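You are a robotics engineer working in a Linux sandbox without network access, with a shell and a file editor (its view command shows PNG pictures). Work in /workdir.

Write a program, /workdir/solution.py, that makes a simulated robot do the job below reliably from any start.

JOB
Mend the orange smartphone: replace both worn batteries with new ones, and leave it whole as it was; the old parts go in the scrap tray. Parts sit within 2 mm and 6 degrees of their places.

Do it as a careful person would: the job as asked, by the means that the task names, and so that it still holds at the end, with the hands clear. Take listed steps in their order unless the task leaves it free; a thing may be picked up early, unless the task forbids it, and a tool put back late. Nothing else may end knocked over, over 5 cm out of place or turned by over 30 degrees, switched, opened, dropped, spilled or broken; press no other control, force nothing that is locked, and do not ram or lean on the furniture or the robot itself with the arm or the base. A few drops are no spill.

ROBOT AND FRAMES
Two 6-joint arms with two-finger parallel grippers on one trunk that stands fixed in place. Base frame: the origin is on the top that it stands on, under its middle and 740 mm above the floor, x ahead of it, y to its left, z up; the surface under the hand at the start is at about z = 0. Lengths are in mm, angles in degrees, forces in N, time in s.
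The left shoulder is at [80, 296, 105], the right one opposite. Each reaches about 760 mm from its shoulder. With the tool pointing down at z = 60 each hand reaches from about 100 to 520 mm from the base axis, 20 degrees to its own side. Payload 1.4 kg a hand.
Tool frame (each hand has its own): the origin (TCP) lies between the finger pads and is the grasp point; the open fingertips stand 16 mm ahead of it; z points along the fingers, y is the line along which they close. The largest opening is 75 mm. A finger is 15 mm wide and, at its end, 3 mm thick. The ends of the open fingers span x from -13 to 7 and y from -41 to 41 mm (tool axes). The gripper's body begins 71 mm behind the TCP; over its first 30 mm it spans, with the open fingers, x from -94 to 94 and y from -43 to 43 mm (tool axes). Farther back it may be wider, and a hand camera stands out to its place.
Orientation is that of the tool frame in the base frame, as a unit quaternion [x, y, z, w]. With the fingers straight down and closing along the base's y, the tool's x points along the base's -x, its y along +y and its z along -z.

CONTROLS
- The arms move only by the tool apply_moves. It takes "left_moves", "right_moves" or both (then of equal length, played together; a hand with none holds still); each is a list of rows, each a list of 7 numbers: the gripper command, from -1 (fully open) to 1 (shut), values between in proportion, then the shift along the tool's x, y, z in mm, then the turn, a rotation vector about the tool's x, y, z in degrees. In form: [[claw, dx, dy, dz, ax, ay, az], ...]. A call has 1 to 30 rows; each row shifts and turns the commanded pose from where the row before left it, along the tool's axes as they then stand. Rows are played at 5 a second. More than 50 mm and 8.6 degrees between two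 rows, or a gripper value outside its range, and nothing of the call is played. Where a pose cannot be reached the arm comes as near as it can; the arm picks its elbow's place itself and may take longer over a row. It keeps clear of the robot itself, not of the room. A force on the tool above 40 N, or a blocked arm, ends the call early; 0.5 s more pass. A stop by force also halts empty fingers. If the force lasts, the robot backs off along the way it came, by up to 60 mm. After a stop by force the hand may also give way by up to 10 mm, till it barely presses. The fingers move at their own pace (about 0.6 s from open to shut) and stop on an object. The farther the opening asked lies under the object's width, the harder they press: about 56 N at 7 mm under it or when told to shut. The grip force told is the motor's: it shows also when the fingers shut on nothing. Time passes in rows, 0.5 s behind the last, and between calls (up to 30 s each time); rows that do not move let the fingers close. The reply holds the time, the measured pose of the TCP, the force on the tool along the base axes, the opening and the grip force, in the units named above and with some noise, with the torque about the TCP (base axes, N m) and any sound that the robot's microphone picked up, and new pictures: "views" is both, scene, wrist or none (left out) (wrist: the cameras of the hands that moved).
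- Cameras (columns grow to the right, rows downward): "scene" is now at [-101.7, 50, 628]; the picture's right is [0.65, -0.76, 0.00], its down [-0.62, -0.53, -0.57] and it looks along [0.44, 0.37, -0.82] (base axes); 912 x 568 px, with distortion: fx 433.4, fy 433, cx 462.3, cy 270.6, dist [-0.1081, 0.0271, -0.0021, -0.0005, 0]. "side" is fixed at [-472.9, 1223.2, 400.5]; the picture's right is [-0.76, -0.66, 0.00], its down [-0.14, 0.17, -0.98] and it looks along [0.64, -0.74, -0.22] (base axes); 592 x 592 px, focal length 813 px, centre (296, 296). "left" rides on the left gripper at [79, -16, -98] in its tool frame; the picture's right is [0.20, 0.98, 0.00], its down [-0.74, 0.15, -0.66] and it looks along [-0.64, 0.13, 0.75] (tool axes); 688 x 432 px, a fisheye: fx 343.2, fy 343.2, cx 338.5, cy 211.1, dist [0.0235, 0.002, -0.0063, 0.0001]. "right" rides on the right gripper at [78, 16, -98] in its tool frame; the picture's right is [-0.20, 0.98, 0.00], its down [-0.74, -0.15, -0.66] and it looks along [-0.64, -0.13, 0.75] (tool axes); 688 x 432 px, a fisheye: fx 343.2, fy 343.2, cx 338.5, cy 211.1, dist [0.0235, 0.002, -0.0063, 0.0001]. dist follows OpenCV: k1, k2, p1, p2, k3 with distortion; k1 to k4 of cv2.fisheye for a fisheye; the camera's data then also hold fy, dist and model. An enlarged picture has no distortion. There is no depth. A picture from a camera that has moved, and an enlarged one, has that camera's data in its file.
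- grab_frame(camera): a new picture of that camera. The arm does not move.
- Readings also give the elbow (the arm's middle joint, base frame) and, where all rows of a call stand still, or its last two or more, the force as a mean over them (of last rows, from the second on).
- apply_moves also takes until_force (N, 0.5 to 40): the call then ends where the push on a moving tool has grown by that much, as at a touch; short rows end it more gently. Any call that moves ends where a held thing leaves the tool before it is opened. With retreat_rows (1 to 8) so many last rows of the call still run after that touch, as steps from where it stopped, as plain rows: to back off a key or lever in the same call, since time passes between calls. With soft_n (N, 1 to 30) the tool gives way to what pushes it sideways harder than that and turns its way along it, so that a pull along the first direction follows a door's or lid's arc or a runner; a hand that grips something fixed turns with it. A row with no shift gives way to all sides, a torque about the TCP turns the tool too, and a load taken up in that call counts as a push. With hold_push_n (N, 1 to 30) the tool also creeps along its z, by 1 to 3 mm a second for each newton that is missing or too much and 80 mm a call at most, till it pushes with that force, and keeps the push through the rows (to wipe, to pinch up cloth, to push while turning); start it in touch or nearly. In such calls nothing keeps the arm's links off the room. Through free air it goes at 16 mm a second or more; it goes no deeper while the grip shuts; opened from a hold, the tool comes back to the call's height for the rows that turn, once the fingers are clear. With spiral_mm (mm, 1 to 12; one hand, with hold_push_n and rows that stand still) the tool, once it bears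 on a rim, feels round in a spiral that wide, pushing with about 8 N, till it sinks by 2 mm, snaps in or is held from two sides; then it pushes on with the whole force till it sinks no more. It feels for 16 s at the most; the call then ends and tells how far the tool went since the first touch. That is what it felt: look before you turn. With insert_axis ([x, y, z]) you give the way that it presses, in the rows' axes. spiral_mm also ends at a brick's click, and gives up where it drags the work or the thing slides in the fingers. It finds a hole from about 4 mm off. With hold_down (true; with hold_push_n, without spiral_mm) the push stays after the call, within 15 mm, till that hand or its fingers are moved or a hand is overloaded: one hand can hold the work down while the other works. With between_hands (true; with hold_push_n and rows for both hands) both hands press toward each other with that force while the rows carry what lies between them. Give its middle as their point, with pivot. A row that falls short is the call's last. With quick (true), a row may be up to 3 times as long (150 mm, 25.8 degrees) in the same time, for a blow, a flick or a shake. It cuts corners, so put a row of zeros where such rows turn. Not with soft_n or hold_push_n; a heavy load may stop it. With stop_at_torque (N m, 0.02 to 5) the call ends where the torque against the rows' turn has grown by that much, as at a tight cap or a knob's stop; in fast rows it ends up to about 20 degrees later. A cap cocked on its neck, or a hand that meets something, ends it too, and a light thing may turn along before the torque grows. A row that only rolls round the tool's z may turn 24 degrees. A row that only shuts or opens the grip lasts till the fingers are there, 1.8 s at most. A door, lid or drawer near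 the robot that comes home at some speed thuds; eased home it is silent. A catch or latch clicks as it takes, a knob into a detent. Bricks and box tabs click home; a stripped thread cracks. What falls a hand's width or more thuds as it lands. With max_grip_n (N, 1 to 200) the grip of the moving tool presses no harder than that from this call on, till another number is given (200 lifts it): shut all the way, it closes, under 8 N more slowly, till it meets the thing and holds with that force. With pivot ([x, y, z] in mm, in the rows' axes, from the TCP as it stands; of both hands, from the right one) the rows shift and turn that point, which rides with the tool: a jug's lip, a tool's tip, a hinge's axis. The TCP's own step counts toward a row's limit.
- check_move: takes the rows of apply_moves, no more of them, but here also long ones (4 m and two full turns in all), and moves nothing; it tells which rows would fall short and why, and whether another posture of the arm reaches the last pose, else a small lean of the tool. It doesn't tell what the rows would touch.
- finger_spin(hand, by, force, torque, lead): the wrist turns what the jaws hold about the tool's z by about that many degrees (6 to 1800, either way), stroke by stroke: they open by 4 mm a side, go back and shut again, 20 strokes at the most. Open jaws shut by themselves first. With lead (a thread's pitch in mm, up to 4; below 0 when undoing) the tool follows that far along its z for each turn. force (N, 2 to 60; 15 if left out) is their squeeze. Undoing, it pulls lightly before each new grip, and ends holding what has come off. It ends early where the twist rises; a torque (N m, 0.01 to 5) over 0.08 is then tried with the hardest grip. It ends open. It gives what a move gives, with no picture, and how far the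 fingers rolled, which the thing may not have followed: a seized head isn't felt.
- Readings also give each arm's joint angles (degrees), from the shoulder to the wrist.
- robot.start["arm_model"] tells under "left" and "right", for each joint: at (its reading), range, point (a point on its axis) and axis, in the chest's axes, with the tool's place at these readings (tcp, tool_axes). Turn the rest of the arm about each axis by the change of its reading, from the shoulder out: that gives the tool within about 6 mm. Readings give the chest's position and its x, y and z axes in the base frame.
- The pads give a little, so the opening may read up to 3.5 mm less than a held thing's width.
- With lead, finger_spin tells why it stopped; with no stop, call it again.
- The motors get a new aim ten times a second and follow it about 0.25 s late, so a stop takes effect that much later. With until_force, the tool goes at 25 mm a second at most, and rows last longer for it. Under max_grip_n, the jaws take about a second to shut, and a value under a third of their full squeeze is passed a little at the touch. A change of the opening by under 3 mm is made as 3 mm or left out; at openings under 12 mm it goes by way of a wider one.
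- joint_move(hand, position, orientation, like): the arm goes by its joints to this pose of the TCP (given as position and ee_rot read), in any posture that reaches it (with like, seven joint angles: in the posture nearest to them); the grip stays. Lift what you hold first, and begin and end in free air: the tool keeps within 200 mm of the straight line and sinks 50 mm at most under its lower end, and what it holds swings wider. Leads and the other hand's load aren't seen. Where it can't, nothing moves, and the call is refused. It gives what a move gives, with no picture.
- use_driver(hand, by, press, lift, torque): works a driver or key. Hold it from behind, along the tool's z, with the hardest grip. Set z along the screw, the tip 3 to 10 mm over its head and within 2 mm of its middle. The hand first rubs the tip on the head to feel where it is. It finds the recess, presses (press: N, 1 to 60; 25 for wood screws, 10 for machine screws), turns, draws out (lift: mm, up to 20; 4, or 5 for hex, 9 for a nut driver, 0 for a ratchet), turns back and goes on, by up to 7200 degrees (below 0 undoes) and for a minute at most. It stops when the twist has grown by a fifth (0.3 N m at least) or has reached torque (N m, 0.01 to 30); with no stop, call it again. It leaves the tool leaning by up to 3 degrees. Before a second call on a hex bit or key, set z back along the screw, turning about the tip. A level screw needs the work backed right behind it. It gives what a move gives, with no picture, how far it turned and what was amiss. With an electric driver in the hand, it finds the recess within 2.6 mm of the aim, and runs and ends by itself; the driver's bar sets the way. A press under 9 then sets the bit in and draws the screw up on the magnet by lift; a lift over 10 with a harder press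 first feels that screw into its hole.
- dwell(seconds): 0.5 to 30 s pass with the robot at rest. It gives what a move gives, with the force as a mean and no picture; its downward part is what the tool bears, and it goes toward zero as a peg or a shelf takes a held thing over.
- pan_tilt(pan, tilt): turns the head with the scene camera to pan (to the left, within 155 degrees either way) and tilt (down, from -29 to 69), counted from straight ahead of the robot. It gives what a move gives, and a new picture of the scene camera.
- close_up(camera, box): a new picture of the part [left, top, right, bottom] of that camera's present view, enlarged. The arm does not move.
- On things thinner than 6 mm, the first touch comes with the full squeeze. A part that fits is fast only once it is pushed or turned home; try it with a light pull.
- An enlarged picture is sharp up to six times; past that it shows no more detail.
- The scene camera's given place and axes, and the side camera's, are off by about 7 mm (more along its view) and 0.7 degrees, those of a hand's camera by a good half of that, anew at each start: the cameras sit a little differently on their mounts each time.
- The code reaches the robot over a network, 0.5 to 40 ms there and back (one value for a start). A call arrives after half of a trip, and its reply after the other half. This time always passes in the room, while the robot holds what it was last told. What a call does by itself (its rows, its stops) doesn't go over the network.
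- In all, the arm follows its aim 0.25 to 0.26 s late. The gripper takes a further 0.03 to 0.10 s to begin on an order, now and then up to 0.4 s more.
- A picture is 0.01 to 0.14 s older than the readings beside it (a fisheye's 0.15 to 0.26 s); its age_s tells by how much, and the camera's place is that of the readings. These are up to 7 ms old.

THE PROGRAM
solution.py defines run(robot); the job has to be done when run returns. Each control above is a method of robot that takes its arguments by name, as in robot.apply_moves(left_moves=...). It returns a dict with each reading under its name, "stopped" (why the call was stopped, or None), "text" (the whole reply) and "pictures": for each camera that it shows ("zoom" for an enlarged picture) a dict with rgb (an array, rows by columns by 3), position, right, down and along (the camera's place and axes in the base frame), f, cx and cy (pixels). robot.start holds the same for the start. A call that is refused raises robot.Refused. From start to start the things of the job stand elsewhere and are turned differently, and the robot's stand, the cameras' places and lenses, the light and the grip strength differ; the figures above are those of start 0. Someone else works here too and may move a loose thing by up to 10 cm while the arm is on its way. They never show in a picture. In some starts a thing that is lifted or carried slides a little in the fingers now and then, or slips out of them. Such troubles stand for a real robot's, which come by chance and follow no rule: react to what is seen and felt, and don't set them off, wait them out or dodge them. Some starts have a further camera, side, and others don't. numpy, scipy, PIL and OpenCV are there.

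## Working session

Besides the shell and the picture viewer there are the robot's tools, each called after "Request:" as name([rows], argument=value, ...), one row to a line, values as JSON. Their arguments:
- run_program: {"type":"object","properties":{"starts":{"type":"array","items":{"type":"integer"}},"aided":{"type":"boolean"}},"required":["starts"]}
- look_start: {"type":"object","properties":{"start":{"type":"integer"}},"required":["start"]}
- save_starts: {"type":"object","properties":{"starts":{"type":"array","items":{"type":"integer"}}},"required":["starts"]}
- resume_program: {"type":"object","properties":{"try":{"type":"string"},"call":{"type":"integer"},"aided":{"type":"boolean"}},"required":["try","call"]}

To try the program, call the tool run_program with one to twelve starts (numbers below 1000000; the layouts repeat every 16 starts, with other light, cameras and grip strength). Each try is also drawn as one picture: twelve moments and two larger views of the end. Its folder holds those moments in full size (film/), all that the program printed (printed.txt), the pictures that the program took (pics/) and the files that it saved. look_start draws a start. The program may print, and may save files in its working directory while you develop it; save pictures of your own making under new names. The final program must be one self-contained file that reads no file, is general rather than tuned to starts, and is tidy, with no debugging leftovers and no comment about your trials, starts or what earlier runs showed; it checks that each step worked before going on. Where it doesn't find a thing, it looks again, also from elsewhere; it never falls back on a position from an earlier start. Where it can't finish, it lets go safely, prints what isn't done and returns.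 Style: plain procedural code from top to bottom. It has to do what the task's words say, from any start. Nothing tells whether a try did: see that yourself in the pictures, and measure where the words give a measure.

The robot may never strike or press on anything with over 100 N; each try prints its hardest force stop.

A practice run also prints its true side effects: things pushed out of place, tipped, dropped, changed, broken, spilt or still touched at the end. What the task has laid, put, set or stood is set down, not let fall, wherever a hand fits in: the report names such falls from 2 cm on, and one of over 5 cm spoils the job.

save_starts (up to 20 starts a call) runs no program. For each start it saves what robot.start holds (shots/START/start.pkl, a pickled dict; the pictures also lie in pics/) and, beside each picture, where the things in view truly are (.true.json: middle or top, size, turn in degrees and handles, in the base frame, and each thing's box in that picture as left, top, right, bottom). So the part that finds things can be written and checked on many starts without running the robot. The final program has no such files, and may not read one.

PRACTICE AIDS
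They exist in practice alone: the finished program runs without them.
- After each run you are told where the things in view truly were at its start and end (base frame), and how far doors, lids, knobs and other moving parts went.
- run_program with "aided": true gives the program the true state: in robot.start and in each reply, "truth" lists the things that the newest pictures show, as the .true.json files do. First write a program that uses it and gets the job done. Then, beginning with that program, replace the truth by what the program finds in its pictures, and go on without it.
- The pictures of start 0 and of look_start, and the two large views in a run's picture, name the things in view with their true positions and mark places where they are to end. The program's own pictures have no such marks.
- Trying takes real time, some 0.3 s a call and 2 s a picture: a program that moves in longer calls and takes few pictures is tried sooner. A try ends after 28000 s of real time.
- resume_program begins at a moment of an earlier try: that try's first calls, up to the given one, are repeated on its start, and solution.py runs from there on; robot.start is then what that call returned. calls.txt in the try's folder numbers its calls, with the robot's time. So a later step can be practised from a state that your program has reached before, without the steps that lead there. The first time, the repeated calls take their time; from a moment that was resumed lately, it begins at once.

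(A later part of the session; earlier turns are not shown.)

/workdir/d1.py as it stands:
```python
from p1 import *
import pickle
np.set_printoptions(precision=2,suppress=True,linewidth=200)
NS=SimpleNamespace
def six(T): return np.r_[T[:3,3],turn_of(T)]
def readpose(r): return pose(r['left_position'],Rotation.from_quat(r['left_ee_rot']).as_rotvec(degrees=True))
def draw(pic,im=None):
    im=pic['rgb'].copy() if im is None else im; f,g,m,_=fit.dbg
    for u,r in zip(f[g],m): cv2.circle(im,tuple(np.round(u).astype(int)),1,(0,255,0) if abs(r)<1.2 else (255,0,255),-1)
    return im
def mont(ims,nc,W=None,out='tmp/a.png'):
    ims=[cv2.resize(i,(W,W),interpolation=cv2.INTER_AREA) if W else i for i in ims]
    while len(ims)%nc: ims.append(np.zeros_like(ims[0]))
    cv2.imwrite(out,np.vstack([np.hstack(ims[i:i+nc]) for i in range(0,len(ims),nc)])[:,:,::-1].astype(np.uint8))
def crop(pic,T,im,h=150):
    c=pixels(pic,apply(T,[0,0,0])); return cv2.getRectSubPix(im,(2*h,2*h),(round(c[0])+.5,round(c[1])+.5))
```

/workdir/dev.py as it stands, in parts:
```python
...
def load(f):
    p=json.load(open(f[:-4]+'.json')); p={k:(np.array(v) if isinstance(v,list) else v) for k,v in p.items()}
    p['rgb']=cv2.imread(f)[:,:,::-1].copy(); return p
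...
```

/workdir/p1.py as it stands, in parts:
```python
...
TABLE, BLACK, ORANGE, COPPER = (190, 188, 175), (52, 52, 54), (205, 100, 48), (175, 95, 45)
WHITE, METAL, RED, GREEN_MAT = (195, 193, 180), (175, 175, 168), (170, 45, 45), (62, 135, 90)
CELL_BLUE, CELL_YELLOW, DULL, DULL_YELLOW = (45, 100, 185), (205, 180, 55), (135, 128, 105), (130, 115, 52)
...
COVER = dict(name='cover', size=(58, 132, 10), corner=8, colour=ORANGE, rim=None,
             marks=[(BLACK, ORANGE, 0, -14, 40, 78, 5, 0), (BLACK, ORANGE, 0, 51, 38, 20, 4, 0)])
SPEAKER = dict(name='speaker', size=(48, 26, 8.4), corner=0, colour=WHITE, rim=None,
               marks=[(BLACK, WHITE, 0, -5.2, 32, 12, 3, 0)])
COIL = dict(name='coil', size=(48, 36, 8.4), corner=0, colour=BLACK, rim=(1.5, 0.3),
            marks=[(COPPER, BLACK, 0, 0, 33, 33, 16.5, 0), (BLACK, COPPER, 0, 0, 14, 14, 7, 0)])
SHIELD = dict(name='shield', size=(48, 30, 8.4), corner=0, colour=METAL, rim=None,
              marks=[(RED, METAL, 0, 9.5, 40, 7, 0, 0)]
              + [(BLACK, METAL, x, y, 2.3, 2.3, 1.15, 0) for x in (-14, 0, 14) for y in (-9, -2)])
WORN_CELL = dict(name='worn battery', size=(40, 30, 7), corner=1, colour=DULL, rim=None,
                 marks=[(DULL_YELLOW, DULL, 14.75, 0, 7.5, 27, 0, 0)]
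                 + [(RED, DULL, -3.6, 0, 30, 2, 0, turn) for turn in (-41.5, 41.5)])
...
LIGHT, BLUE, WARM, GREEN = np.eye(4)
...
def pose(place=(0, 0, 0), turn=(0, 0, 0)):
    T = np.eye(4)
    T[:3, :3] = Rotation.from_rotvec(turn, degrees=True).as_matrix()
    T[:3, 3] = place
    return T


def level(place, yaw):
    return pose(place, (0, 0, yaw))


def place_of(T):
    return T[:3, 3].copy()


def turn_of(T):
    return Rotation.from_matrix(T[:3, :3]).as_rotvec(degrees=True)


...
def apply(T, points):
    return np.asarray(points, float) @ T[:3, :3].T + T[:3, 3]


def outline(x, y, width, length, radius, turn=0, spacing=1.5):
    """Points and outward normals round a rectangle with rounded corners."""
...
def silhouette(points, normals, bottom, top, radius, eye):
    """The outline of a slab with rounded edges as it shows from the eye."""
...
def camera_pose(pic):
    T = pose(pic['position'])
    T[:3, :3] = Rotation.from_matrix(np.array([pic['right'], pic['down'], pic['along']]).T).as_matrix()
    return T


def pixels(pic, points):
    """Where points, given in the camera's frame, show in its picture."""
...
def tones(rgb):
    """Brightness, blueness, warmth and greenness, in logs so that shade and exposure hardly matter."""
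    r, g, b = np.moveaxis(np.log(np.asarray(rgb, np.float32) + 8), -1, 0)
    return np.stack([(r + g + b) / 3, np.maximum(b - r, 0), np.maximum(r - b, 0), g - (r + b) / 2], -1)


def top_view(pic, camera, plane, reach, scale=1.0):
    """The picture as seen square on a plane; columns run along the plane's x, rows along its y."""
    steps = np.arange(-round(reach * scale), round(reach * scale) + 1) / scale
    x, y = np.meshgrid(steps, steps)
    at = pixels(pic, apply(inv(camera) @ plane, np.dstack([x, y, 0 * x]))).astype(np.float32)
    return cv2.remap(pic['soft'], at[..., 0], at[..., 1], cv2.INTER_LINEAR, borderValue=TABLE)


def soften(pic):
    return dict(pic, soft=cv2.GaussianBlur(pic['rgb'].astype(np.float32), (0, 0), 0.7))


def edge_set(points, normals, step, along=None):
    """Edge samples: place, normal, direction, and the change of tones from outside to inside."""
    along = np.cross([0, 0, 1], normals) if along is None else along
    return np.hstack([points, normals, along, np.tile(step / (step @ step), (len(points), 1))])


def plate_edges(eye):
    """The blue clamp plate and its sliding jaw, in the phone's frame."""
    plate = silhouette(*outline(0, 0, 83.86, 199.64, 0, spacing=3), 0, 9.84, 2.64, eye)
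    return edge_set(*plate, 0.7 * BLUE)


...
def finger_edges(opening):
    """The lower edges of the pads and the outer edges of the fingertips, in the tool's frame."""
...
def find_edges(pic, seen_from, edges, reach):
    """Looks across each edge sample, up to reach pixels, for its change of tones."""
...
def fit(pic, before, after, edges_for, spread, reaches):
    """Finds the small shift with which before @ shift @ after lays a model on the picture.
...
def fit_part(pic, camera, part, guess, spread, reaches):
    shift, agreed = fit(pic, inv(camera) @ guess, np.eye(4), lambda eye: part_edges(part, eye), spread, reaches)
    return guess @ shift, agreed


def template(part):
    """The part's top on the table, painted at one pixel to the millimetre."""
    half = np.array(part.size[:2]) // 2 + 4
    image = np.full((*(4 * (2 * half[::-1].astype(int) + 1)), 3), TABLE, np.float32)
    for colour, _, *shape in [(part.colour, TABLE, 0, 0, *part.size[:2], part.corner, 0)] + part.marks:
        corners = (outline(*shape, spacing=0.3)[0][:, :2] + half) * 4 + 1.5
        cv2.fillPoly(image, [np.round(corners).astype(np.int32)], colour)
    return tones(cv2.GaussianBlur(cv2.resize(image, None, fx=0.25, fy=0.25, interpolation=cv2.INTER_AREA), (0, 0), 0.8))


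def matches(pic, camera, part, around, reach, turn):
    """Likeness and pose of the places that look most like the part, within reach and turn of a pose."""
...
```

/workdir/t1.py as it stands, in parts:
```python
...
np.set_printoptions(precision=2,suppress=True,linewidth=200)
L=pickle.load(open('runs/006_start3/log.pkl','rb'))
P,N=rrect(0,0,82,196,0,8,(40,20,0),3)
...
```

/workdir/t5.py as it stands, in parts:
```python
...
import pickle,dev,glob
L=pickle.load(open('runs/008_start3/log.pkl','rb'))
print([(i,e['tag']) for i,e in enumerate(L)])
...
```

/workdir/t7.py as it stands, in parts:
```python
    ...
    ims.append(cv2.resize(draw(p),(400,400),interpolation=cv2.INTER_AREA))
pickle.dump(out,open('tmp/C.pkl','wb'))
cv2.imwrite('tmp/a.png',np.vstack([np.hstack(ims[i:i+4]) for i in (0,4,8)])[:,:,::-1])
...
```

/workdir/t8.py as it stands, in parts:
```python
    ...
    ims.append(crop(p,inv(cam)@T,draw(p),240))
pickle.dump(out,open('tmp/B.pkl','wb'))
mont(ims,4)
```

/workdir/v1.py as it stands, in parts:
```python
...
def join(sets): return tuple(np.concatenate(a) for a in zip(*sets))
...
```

View /workdir/tmp/a.png

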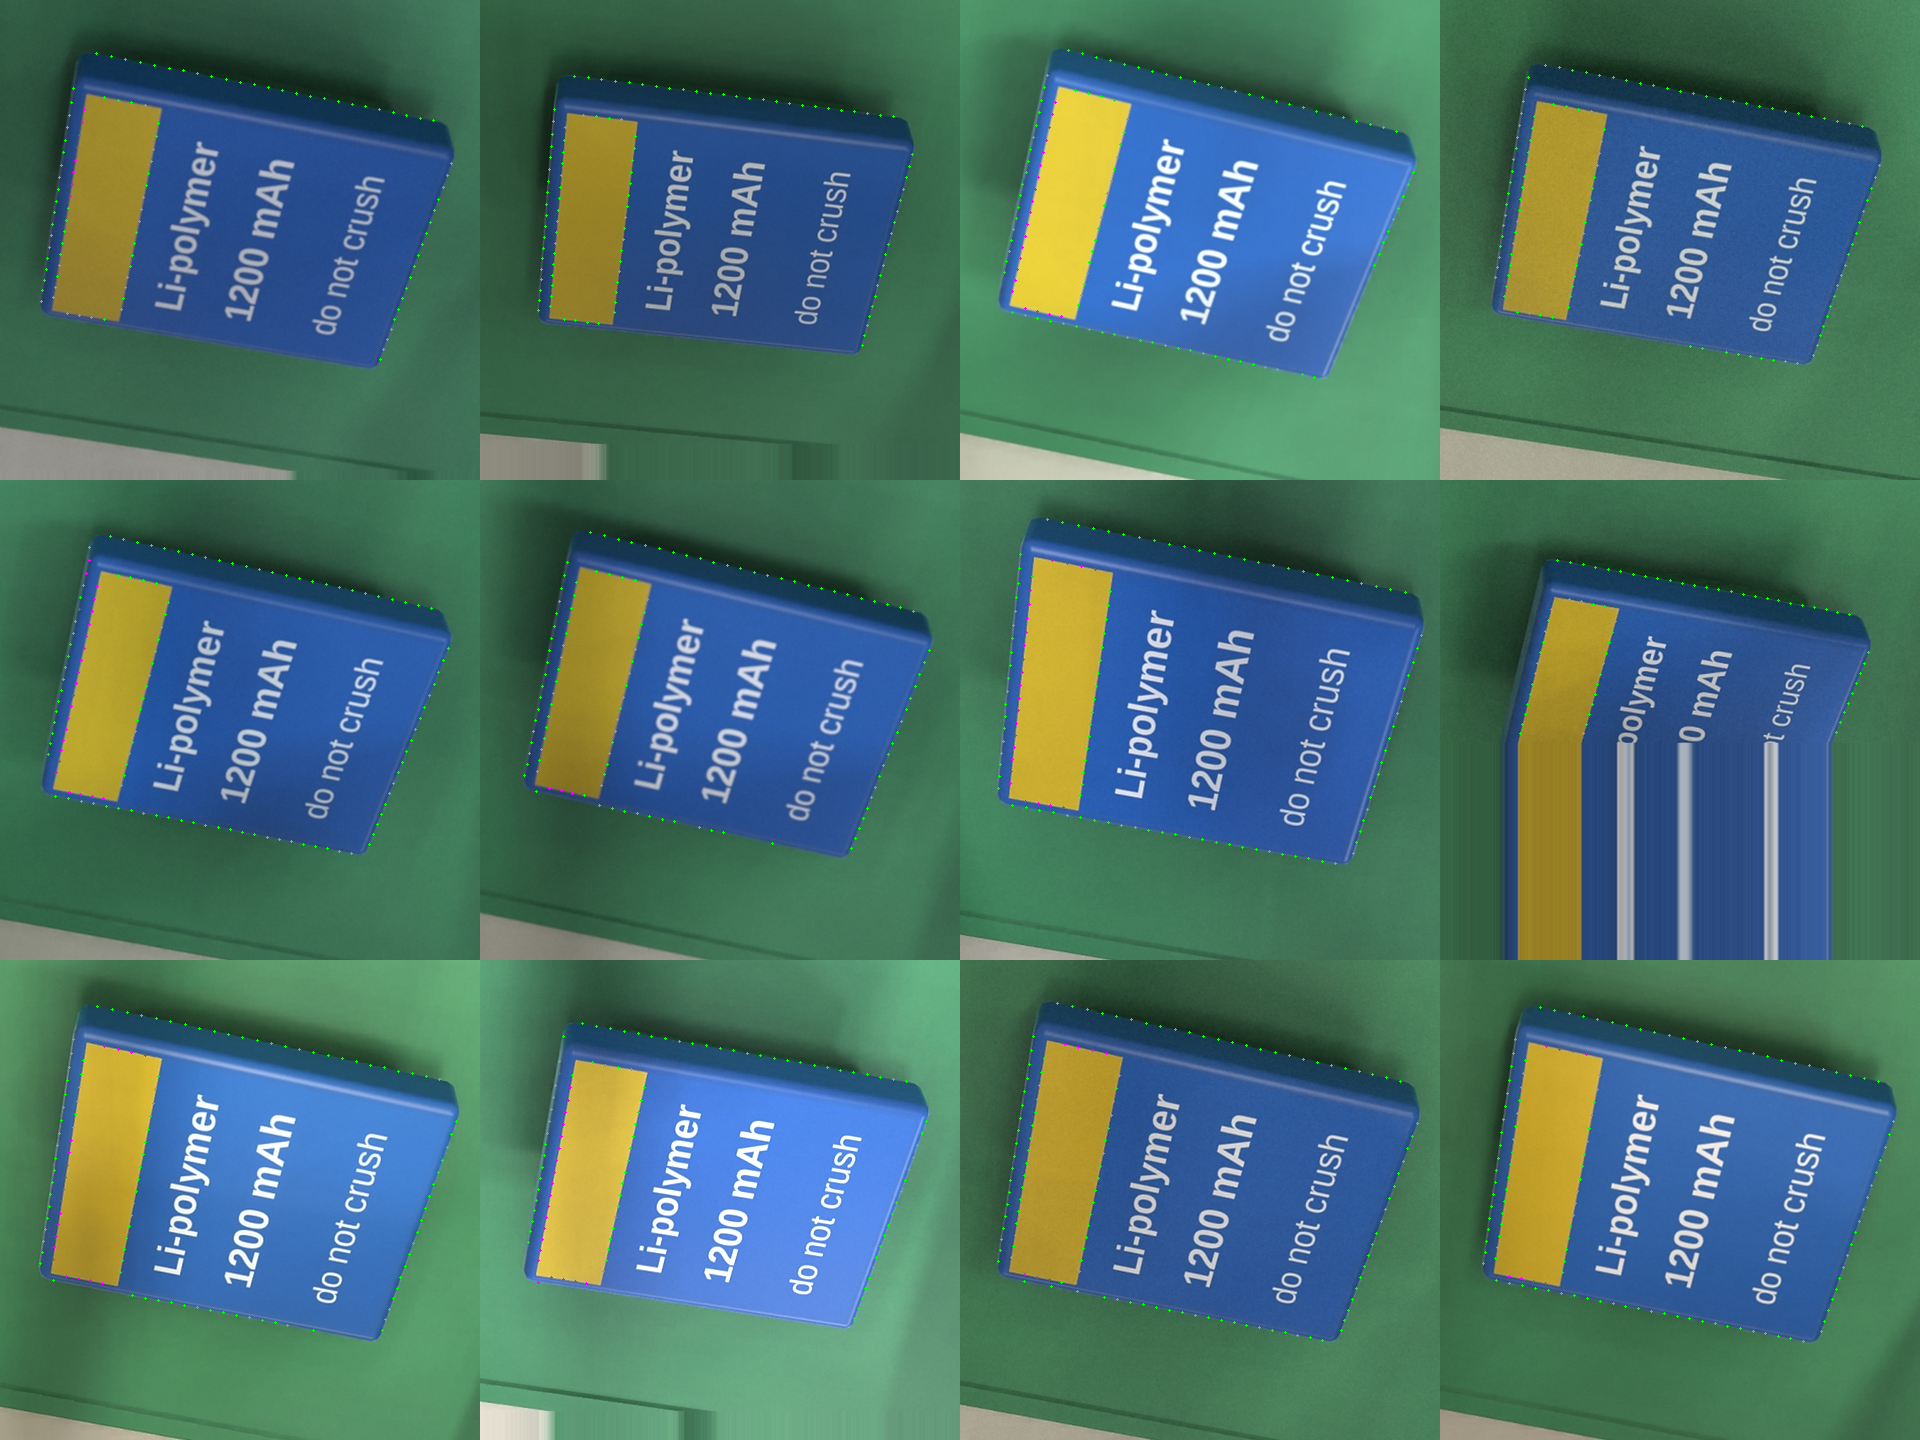

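```bash
cd /workdir && cat >> d1.py <<'E'
def bundle(views,par,free,model,rounds=(5,3,3)):
    """views: dict(pic,T); model(par,view,eye)-> edges"""
    for reach in rounds:
        obs=[]
        for v in views:
            eye=inv(v['T'])[:3,3]; obs.append((eye,)+find_edges(v['pic'],v['T'],model(par,v,eye),reach))
        for it in range(5):
            nf=len(free); HS=np.zeros((nf,nf)); gS=np.zeros(nf); keep=[]; allr=[]
            for v,(eye,f,n,ok) in zip(views,obs):
                def res(P,T): return np.sum((pixels(v['pic'],apply(T,P))-f[ok])*n[ok],1)
                P=model(par,v,eye)[ok,:3]; r=res(P,v['T']); allr.append(r)
                A=np.array([(res(model({**par,k:par[k]+1e-4},v,eye)[ok,:3],v['T'])-r)/1e-4 for k in free]).T
                B=np.array([(res(P,v['T']@pose(e[:3],e[3:]))-r)/1e-3 for e in 1e-3*np.eye(6)]).T
                w=1/(1+(r/max(.6,reach*.5**it))**2)**2
                Hb=inv(B.T@(B*w[:,None])+1e-2*np.eye(6)); C=A.T@(B*w[:,None]); gb=B.T@(w*r)
                HS+=A.T@(A*w[:,None])-C@Hb@C.T; gS+=A.T@(w*r)-C@Hb@gb; keep.append((Hb,C,gb))
            d=-np.linalg.solve(HS+1e-2*np.eye(nf),gS)
            for k,x in zip(free,d): par[k]+=x
            for v,(Hb,C,gb) in zip(views,keep):
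                e=-Hb@(gb+C.T@d); v['T']=v['T']@pose(e[:3],e[3:])
    r=np.concatenate(allr); sd=np.sqrt(np.diag(inv(HS+1e-2*np.eye(nf))))*.5
    print(' '.join(f'{k}={par[k]:.2f}({s:.2f})' for k,s in zip(free,sd)),'| med',np.median(abs(r)).round(2),'inl',np.mean(abs(r)<1).round(2))
E
cat > t9.py <<'E'
from d1 import *
import copy
V=pickle.load(open('tmp/B.pkl','rb'))
for v in V: v['pic']=soften(v['pic'])
base=outline(0,0,1,1,0) if 0 else None
def rect(x,y,w,l,W,L,z=0):
    P,N=outline(0,0,W,L,0); return P*[w/W,l/L,1]+[x,y,z],N
def model(p,v,eye):
    return np.vstack([edge_set(*rect(p['x'],p['y'],p['w'],p['l'],7.5,27),tones(CELL_YELLOW)-tones(CELL_BLUE)),
      edge_set(*silhouette(*rect(0,0,p['W'],p['L'],40,30),-p['h'],0,p['r'],eye),1.1*BLUE)])
for sel in (V[0::2],V[1::2],V):
  for free in (['x','w','l'],['x','w','l','r'],['x','w','l','r','y','L']):
    par=dict(x=14.75,y=0,w=7.5,l=27,W=40,L=30,h=7,r=1.)
    bundle([dict(v) for v in sel],par,free,model)
E
python3 t9.py
```

```text
x=14.80(0.01) w=7.67(0.01) l=27.33(0.04) | med 0.06 inl 1.0
x=14.81(0.01) w=7.65(0.01) l=27.13(0.09) r=1.19(0.08) | med 0.06 inl 1.0
x=14.81(0.01) w=7.63(0.02) l=27.07(0.10) r=1.58(0.35) y=-0.04(0.04) L=30.23(0.21) | med 0.06 inl 1.0
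x=14.83(0.01) w=7.64(0.01) l=27.30(0.02) | med 0.08 inl 0.99
x=14.83(0.01) w=7.65(0.01) l=27.38(0.04) r=0.92(0.04) | med 0.09 inl 0.99
x=14.83(0.01) w=7.64(0.01) l=27.32(0.05) r=0.99(0.16) y=0.03(0.02) L=30.01(0.10) | med 0.08 inl 0.99
x=14.83(0.01) w=7.64(0.01) l=27.30(0.02) | med 0.07 inl 0.99
x=14.83(0.01) w=7.65(0.01) l=27.33(0.04) r=0.98(0.03) | med 0.07 inl 0.99
x=14.83(0.01) w=7.64(0.01) l=27.29(0.04) r=1.08(0.15) y=0.02(0.02) L=30.04(0.09) | med 0.07 inl 0.99
```

```bash
cd /workdir && python3 - <<'E'
s=open('p1.py').read()
s=s.replace("14.75, 0, 7.5, 27, 0, 0","14.83, 0, 7.65, 27.3, 0, 0")
s=s.replace('''"""The part's top on the table, painted at one pixel to the millimetre."""
    half = np.array(part.size[:2]) // 2 + 4
    image = np.full((*(4 * (2 * half[::-1].astype(int) + 1)), 3), TABLE, np.float32)
    for colour, _, *shape in [(part.colour, TABLE, 0, 0, *part.size[:2], part.corner, 0)] + part.marks:
''','''"""The part's top, painted at one pixel to the millimetre."""
    half = np.array(part.size[:2]) // 2 - 1
    image = np.full((*(4 * (2 * half[::-1] + 1)), 3), part.colour, np.float32)
    for colour, _, *shape in part.marks:
''')
open('p1.py','w').write(s)
E
cat > t10.py <<'E'
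from d1 import *
V=pickle.load(open('tmp/C.pkl','rb'))
part=NS(**COVER); D=[]
for v in V:
    p=v['pic']=soften(v['pic'])
    T,sc=fit_part(p,inv(v['T']),part,pose((0,0,34)),(3,3,3,3,3,3),(8,4)); D.append(np.r_[six(T),sc])
D=np.array(D)
for k in range(4): print(k,D[k::4].mean(0),D[k::4].std(0))
def rect(x,y,w,l,W,L,z=0,r=0):
    P,N=outline(0,0,W,L,r); return P*[w/W,l/L,1]+[x,y,z],N
def model(p,v,eye):
    out=[edge_set(*silhouette(*rect(0,0,p['pw'],p['pl'],84,200),p['pb'],p['ph'],p['pr'],eye),0.7*BLUE)]
    P,N=silhouette(*rect(0,p['jy'],p['jw'],p['jl'],35,13),p['jz']-2,p['jz'],.5,eye); k=N[:,1]<.5
    out.append(edge_set(P[k],N[k],LIGHT-0.5*BLUE))
    if v.get('open'):
        out+=[edge_set(*rect(0,-52.2,32,12,32,12,30.6,3),tones(BLACK)-tones(WHITE)),edge_set(*rect(0,-11,33,33,33,33,30.6,16.5),tones(COPPER)-tones(BLACK)),edge_set(*rect(0,36.5,40,7,40,7,30.6),tones(RED)-tones(METAL))]
    else:
        out+=[edge_set(*rect(0,-14+p['cy'],40,78,40,78,p['cz'],5),tones(BLACK)-tones(ORANGE)),edge_set(*rect(0,51+p['cy'],38,20,38,20,p['cz'],4),tones(BLACK)-tones(ORANGE))]
    return np.vstack(out)
W=[]
L=pickle.load(open('runs/008_start3/log.pkl','rb'))
S3=pose([2.78,-.08,.21])@inv(readpose(L[0]['r']))@camera_pose(L[0]['pic'])@pose(turn=[.04,.26,-.17])
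for e in L[:5]: W.append(dict(pic=soften(e['pic']),T=inv(e['tool']@S3),open=1))
L=pickle.load(open('runs/006_start3/log.pkl','rb'))
for e in L[2:]:
    p=soften(e['pic']); read=readpose(e['r']); A=inv(camera_pose(p))@read; B=inv(read)@pose([319,348,0])
    X,sc=fit(p,A,B,plate_edges,(10,10,10,3,3,3),(50,25,10,4)); W.append(dict(pic=p,T=A@X@B,open=1))
    print(e['tag'],round(sc,2),*[six(fit_part(p,inv(A@X@B),NS(**q),pose((0,y,30.6)),(3,3,3,3,3,3),(8,4))[0]@pose((0,-y,-30.6))@pose((0,y,30.6))) for q,y in ((SPEAKER,-47),(COIL,-11),(SHIELD,27))])
for free in (['jy','jw','jl','jz','cz','cy'],['jy','jw','jl','jz','cz','cy','pw','pl','ph','pr'],['jy','jw','jl','jz','cz','cy','pw','pl','ph','pr','pb']):
    par=dict(pw=83.86,pl=199.64,ph=9.84,pr=2.64,pb=0,jy=-74.5,jw=35,jl=13,jz=22,cz=34,cy=0)
    bundle([dict(v) for v in V+W],par,free,model,(8,4,3))
E
python3 t10.py
```

```text
0 [-0.11 -0.06 33.37  0.46 -0.29 -0.04  1.  ] [0.16 0.25 0.21 0.19 0.25 0.04 0.  ]
1 [-0.03 -0.08 33.81  0.27 -0.2  -0.02  1.  ] [0.04 0.21 0.1  0.14 0.12 0.03 0.  ]
2 [-0.06  0.15 33.85  0.17 -0.14 -0.05  1.  ] [0.07 0.35 0.14 0.13 0.11 0.03 0.  ]
3 [-0.01 -0.05 34.08  0.14 -0.1  -0.05  1.  ] [0.03 0.17 0.06 0.08 0.05 0.01 0.  ]
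open 0.74 [ -0.14 -47.23  30.19  -0.67   0.17   0.  ] [ -0.   -11.67  31.06   0.1   -0.24  -0.09] [ 0.01 26.49 31.13 -0.04 -0.16 -0.06]
open 0.67 [ -0.17 -47.08  30.34  -0.1   -0.08  -0.01] [  0.01 -11.33  30.88  -0.09  -0.06  -0.03] [-0.02 26.76 31.01  0.24 -0.16 -0.06]
open 0.89 [ -0.13 -47.1   30.35  -0.63  -0.13   0.01] [ -0.13 -11.2   30.36   0.55  -0.5   -0.36] [-0.02 26.44 31.1  -0.43 -0.2   0.  ]
open 0.59 [  0.  -47.   30.6   0.    0.    0. ] [  0.04 -11.02  30.71  -0.16  -0.25  -0.12] [ 0.01 26.99 30.77  0.22 -0.01  0.02]
open 0.62 [  0.  -47.   30.6   0.    0.    0. ] [  0.01 -11.03  30.69  -0.49  -0.79   0.08] [ 0.02 26.89 30.76 -0.57  0.36  0.04]
open 0.63 [  0.  -47.   30.6   0.    0.    0. ] [  0.01 -11.01  30.8    0.37  -0.53  -0.11] [ 0.03 26.96 30.8  -0.2   0.12  0.02]
open 0.62 [ -0.03 -47.13  30.64  -0.06   0.02   0.03] [  0.02 -11.3   30.99  -0.41  -1.03  -0.15] [-0.   26.75 31.02  0.34 -0.12 -0.03]
open 0.55 [  0.14 -46.93  29.23   1.11   0.04  -0.14] [ -0.08 -10.7   30.71  -0.73   1.69  -0.16] [-0.02 27.29 30.43 -0.52  0.04 -0.05]
open 0.88 [  0.07 -46.98  29.68   1.16  -0.36   0.04] [ -0.05 -10.85  30.75  -0.11   2.47  -0.04] [-0.03 27.18 30.61 -0.32 -0.04 -0.03]
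open 0.73 [  0.18 -47.72  29.45   2.09  -0.62   0.07] [ -1.45 -10.49  33.46   3.4   -1.69   0.38] [-0.25 26.92 30.6  -0.12 -0.39  0.02]
open 0.6 [  0.14 -47.24  29.84   0.95  -0.04  -0.07] [ -0.07 -10.75  30.93  -0.35   0.07  -0.01] [-0.03 27.17 30.91 -0.24  0.05  0.01]
jy=-58.96(2.24) jw=35.11(0.04) jl=40.93(4.47) jz=20.35(0.05) cz=34.03(0.01) cy=0.04(0.02) | med 0.11 inl 0.99
jy=-63.18(2.24) jw=34.79(0.03) jl=32.81(4.47) jz=21.06(0.04) cz=34.08(0.02) cy=-0.18(0.02) pw=83.95(0.03) pl=199.12(0.05) ph=9.98(0.07) pr=2.90(0.14) | med 0.11 inl 0.99
jy=-69.99(2.24) jw=34.73(0.02) jl=18.94(4.47) jz=21.16(0.03) cz=33.96(0.02) cy=-0.04(0.02) pw=83.99(0.03) pl=200.17(0.06) ph=8.92(0.08) pr=1.86(0.14) pb=4.63(0.17) | med 0.1 inl 0.99
```

```bash
cd /workdir && python3 - <<'E'
s=open('p1.py').read()
s=s.replace('''    plate = silhouette(*outline(0, 0, 83.86, 199.64, 0, spacing=3), 0, 9.84, 2.64, eye)
    return edge_set(*plate, 0.7 * BLUE)
''','''    plate = silhouette(*outline(0, 0, 84, 200.2, 0, spacing=3), 4.6, 8.9, 1.9, eye)
    points, normals = silhouette(*outline(0, -73.5, 34.75, 11.9, 0), 19.2, 21.2, 0.5, eye)
    free = normals[:, 1] < 0.5
    return np.vstack([edge_set(*plate, 0.7 * BLUE), edge_set(points[free], normals[free], 0.7 * LIGHT - 0.5 * BLUE)])
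''')
s=s.replace('''def template(part):''','''def coloured_area(pic, camera, around, reach, is_colour, size):
    """Pose of the patch of a colour whose size is nearest to the given one; its x runs along its length."""
    mask = is_colour(*np.moveaxis(tones(top_view(pic, camera, around, reach)), -1, 0)).astype(np.uint8)
    mask = cv2.morphologyEx(mask, cv2.MORPH_OPEN, np.ones((3, 3), np.uint8))
    best, least = None, 50
    for contour in cv2.findContours(mask, cv2.RETR_EXTERNAL, cv2.CHAIN_APPROX_SIMPLE)[0]:
        middle, sides, angle = cv2.minAreaRect(contour)
        miss = abs(max(sides) - size[0]) + abs(min(sides) - size[1])
        if miss < least:
            best, least = around @ level((*(np.array(middle) - reach), 0), angle + 90 * (sides[0] < sides[1])), miss
    return best


def is_red(light, blue, warm, green):
    return (warm > 0.6) & (green < -0.25)


def is_green(light, blue, warm, green):
    return (green > 0.3) & (blue < 0.7) & (warm < 0.3)


def template(part):''')
open('p1.py','w').write(s)
E
cat > t11.py <<'E'
from d1 import *
import time
ims=[]
for s in (0,1,2,4,5,6,7,8,9,10,11,12):
    L=pickle.load(open(f'runs/009_start{s}/log.pkl','rb'))
    p=soften(L[1]['pic']); cam=camera_pose(p); tr={t['name']:t.get('centre',t.get('top')) for t in L[1]['truth']}
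    t=time.time(); m=matches(p,cam,NS(**COVER),pose((330,330,34)),250,180); t=time.time()-t
    print(s,round(t,1),[(round(a,2),(six(T)[[0,1,5]]-[*tr['phone cover'][:2],0]).round()) for a,T in m],end=' ')
    T=coloured_area(p,cam,pose((300,300,12)),400,is_red,(135,110)); print('tray',(six(T)[[0,1,5]]-[*tr['scrap tray'][:2],0]).round(),end=' ')
    T=coloured_area(p,cam,pose((300,300,3)),400,is_green,(160,90)); print('mat',None if T is None else (six(T)[[0,1,5]]-[*tr['green parts mat'][:2],0]).round(),end=' ')
    p=soften(L[10]['pic']); T=coloured_area(p,camera_pose(p),pose((*tr['scrap tray'][:2],22)),160,is_red,(130,100)); print('wr',None if T is None else six(T)[[0,1,5]].round()-[*tr['scrap tray'][:2],0])
    ims.append(top_view(soften(L[1]['pic']),cam,pose((300,300,12)),400,.5)[::-1])
    # mount
    for i in (2,3,5,7,8):
        e=L[i]; p=soften(e['pic']); M=inv(readpose(e['r']))@camera_pose(p); w=e['r']['left_gripper_width']
        Mt=pose(place_of(M))
        X,sc=fit(p,inv(M)@Mt,inv(Mt),lambda eye:finger_edges(w),(3,3,3,.4,.4,.4),(24,12,6,3))
        print('     ',i,apply(Mt@X@inv(Mt),[0.75,0,16])-[.75,0,16],turn_of(X),round(sc,2),end='')
    print()
mont(ims,4)
E
python3 t11.py
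```

```text
0 4.9 [(0.87, array([-6.,  0.,  0.])), (0.69, array([  -5.,  -26., -180.]))] tray [ -2.   4. 180.] mat None wr [ -4. -14. 177.]
      2 [ 3.31 -1.28 -8.92] [-0.32 -0.08  0.27] 1.0      3 [ 3.24 -1.36 -8.79] [-0.35 -0.08  0.28] 1.0      5 [-3.57  3.47  2.13] [-0.16 -0.02  0.07] 0.75      7 [ 3.17 -1.84 -8.7 ] [-0.33 -0.06  0.3 ] 1.0      8 [ 3.45 -2.13 -8.91] [-0.29 -0.1   0.28] 0.85
1 5.2 [(0.85, array([-3.,  0.,  0.])), (0.7, array([  -2.,  -27., -180.])), (0.45, array([214., -70.,  -6.]))] tray [3. 3. 1.] mat [-5. -1. 10.] wr [-2. -4.  2.]
      2 [ 2.89  3.99 -1.11] [-0.01  0.06 -0.26] 1.0      3 [ 2.89  4.02 -1.  ] [-0.02  0.07 -0.27] 1.0      5 [ 2.55  4.11 -0.67] [-0.12  0.08 -0.14] 0.75      7 [ 2.29  4.17 -1.  ] [-0.13  0.07 -0.13] 1.0      8 [ 2.18  4.11 -0.64] [-0.12  0.08 -0.16] 0.69
2 5.0 [(0.9, array([14., 10.,  0.])), (0.75, array([  14.,  -18., -180.])), (0.51, array([208., -54.,  -6.])), (0.45, array([206., -78., 168.]))] tray [ 14.   7. 180.] mat None wr [ -2. -11. 177.]
      2 [ 4.07 -4.31 -6.12] [-0.08 -0.02  0.22] 1.0      3 [ 4.13 -4.27 -6.06] [-0.05  0.02  0.2 ] 1.0      5 [-6.15  3.43 10.67] [-0.07  0.06  0.11] 0.75      7 [ 3.98 -4.48 -5.99] [-0.1   0.01  0.24] 1.0      8 [ 3.47 -4.37 -5.99] [-0.11 -0.02  0.24] 1.0
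4 5.4 [(0.88, array([ 13., -10.,   0.])), (0.71, array([  13.,  -37., -180.])), (0.47, array([220., -95.,   6.]))] tray [ 16.  -8. 180.] mat None wr [ -3. -12. 177.]
      2 [ 0.62  1.26 -2.9 ] [-0.01 -0.07 -0.1 ] 1.0      3 [ 0.66  1.3  -2.85] [-0.01 -0.08 -0.09] 1.0      5 [ 0.61  1.05 -2.47] [-0.06 -0.06 -0.01] 0.81      7 [ 0.09  1.32 -2.77] [-0.01 -0.09 -0.05] 1.0      8 [ 0.34  0.86 -2.98] [ 0.03 -0.11 -0.05] 0.85
5 5.4 [(0.9, array([-6.,  3.,  0.])), (0.72, array([  -6.,  -24., -180.])), (0.48, array([ 165., -159.,    0.]))] tray [-3.  4.  0.] mat None wr [ -2.   0. 179.]
      2 [ 5.12  3.48 -4.71] [-0.23  0.03 -0.08] 1.0      3 [ 5.15  3.54 -4.63] [-0.26  0.05 -0.07] 1.0      5 [ 5.02  3.28 -4.97] [-0.29  0.06 -0.04] 0.83      7 [ 4.78  3.   -4.86] [-0.26  0.07 -0.06] 1.0      8 [ 4.8   3.43 -4.85] [-0.23  0.   -0.09] 0.77
6 5.5 [(0.89, array([1., 5., 0.])), (0.71, array([   2.,  -22., -180.])), (0.47, array([212., -74.,  -6.]))] tray [5. 7. 1.] mat [ -0.   6. 169.] wr [  1.  -2. 176.]
      2 [-1.09  1.67 -5.22] [-0.02 -0.15 -0.12] 1.0      3 [-1.05  1.71 -5.16] [-0.03 -0.13 -0.12] 1.0      5 [-0.85  1.79 -4.79] [-0.06 -0.12 -0.07] 1.0      7 [-1.43  1.71 -4.65] [-0.07 -0.13 -0.09] 1.0      8 [-1.15  1.52 -4.78] [ 0.03 -0.11 -0.15] 1.0
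7 5.5 [(0.91, array([ 3., 10.,  0.])), (0.73, array([   4.,  -17., -180.])), (0.49, array([213., -21.,   0.]))] tray [  6.  11. 180.] mat None wr [ -7.  -9. 179.]
      2 [ 7.83 -3.47 -7.96] [0.05 0.05 0.05] 1.0      3 [ 7.94 -3.48 -7.97] [0.04 0.05 0.03] 1.0      5 [ 7.57 -3.47 -8.  ] [0.07 0.05 0.06] 1.0      7 [2.32 0.47 1.18] [ 0.    0.1  -0.04] 0.5      8 [2.45 0.11 1.41] [ 0.02  0.11 -0.03] 0.5
8 5.5 [(0.9, array([ 0., -1.,  0.])), (0.73, array([   0.,  -28., -180.])), (0.46, array([ 214., -127.,    0.]))] tray [  3.  -0. 180.] mat [ -1.   1. 153.] wr [  7. -13. 176.]
      2 [-4.59  4.25  0.08] [-0.09 -0.12 -0.12] 0.75      3 [-4.75  4.74  0.81] [-0.1  -0.07 -0.15] 0.75      5 [-3.67  4.83 -0.33] [-0.23 -0.11 -0.11] 0.75      7 [-4.31  4.24 -0.45] [ 0.03 -0.08 -0.25] 1.0      8 [-3.81  4.1  -0.61] [-0.07 -0.11 -0.13] 0.77
9 5.6 [(0.86, array([ 2., -1.,  0.])), (0.69, array([   3.,  -28., -180.]))] tray [6. 1. 1.] mat [19.  1.  1.] wr [ -8.   2. 178.]
      2 [ 2.75  1.98 -3.4 ] [-0.03  0.03 -0.18] 1.0      3 [ 2.76  2.02 -3.41] [-0.04  0.07 -0.21] 1.0      5 [ 3.02  1.66 -3.22] [-0.01  0.08 -0.2 ] 1.0      7 [ 2.95  1.84 -3.28] [-0.01  0.05 -0.23] 1.0      8 [ 2.98  1.68 -3.37] [ 0.06  0.08 -0.26] 1.0
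10 5.4 [(0.9, array([5., 1., 0.])), (0.72, array([   6.,  -27., -180.])), (0.46, array([ 199., -152.,    6.]))] tray [10.  2.  1.] mat None wr [ -3.  -9. 180.]
      2 [ 8.36 -0.68 -5.49] [ 0.15  0.18 -0.23] 1.0      3 [ 8.39 -0.53 -5.44] [ 0.16  0.24 -0.21] 1.0      5 [ 8.27 -0.51 -5.59] [-0.04  0.18  0.05] 0.56      7 [ 8.49 -0.84 -5.7 ] [ 0.15  0.21 -0.15] 0.92      8 [ 8.72 -0.67 -5.37] [ 0.17  0.24 -0.22] 1.0
11 5.6 [(0.91, array([ 3., -1.,  0.])), (0.74, array([   3.,  -29., -180.])), (0.48, array([ 177., -181.,    0.]))] tray [  6.  -2. 180.] mat None wr [-10.  -7. 178.]
      2 [ 5.89 -1.7  -1.48] [ 0.12  0.12 -0.1 ] 1.0      3 [ 5.89 -1.65 -1.42] [ 0.12  0.1  -0.08] 1.0      5 [ 4.7  -1.57 -1.6 ] [ 0.26  0.04 -0.25] 1.0      7 [ 5.28 -1.38 -1.69] [ 0.05  0.09 -0.06] 1.0      8 [ 5.52 -1.36 -1.59] [ 0.1   0.09 -0.09] 1.0
12 5.4 [(0.89, array([ 3., -1.,  0.])), (0.72, array([   4.,  -29., -180.])), (0.47, array([ 182., -111.,   -6.]))] tray [  5.   0. 180.] mat [ 5. -0. 11.] wr [ -6.   1. 179.]
      2 [ 2.56 -1.44 -1.16] [ 0.2   0.04 -0.14] 1.0      3 [ 2.77 -1.48 -1.22] [ 0.19  0.07 -0.13] 1.0      5 [ 2.23 -1.26 -1.3 ] [ 0.3   0.02 -0.27] 1.0      7 [ 2.74 -1.5  -0.9 ] [ 0.27  0.06 -0.2 ] 1.0      8 [ 2.78 -1.33 -1.25] [ 0.28  0.08 -0.23] 1.0
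```

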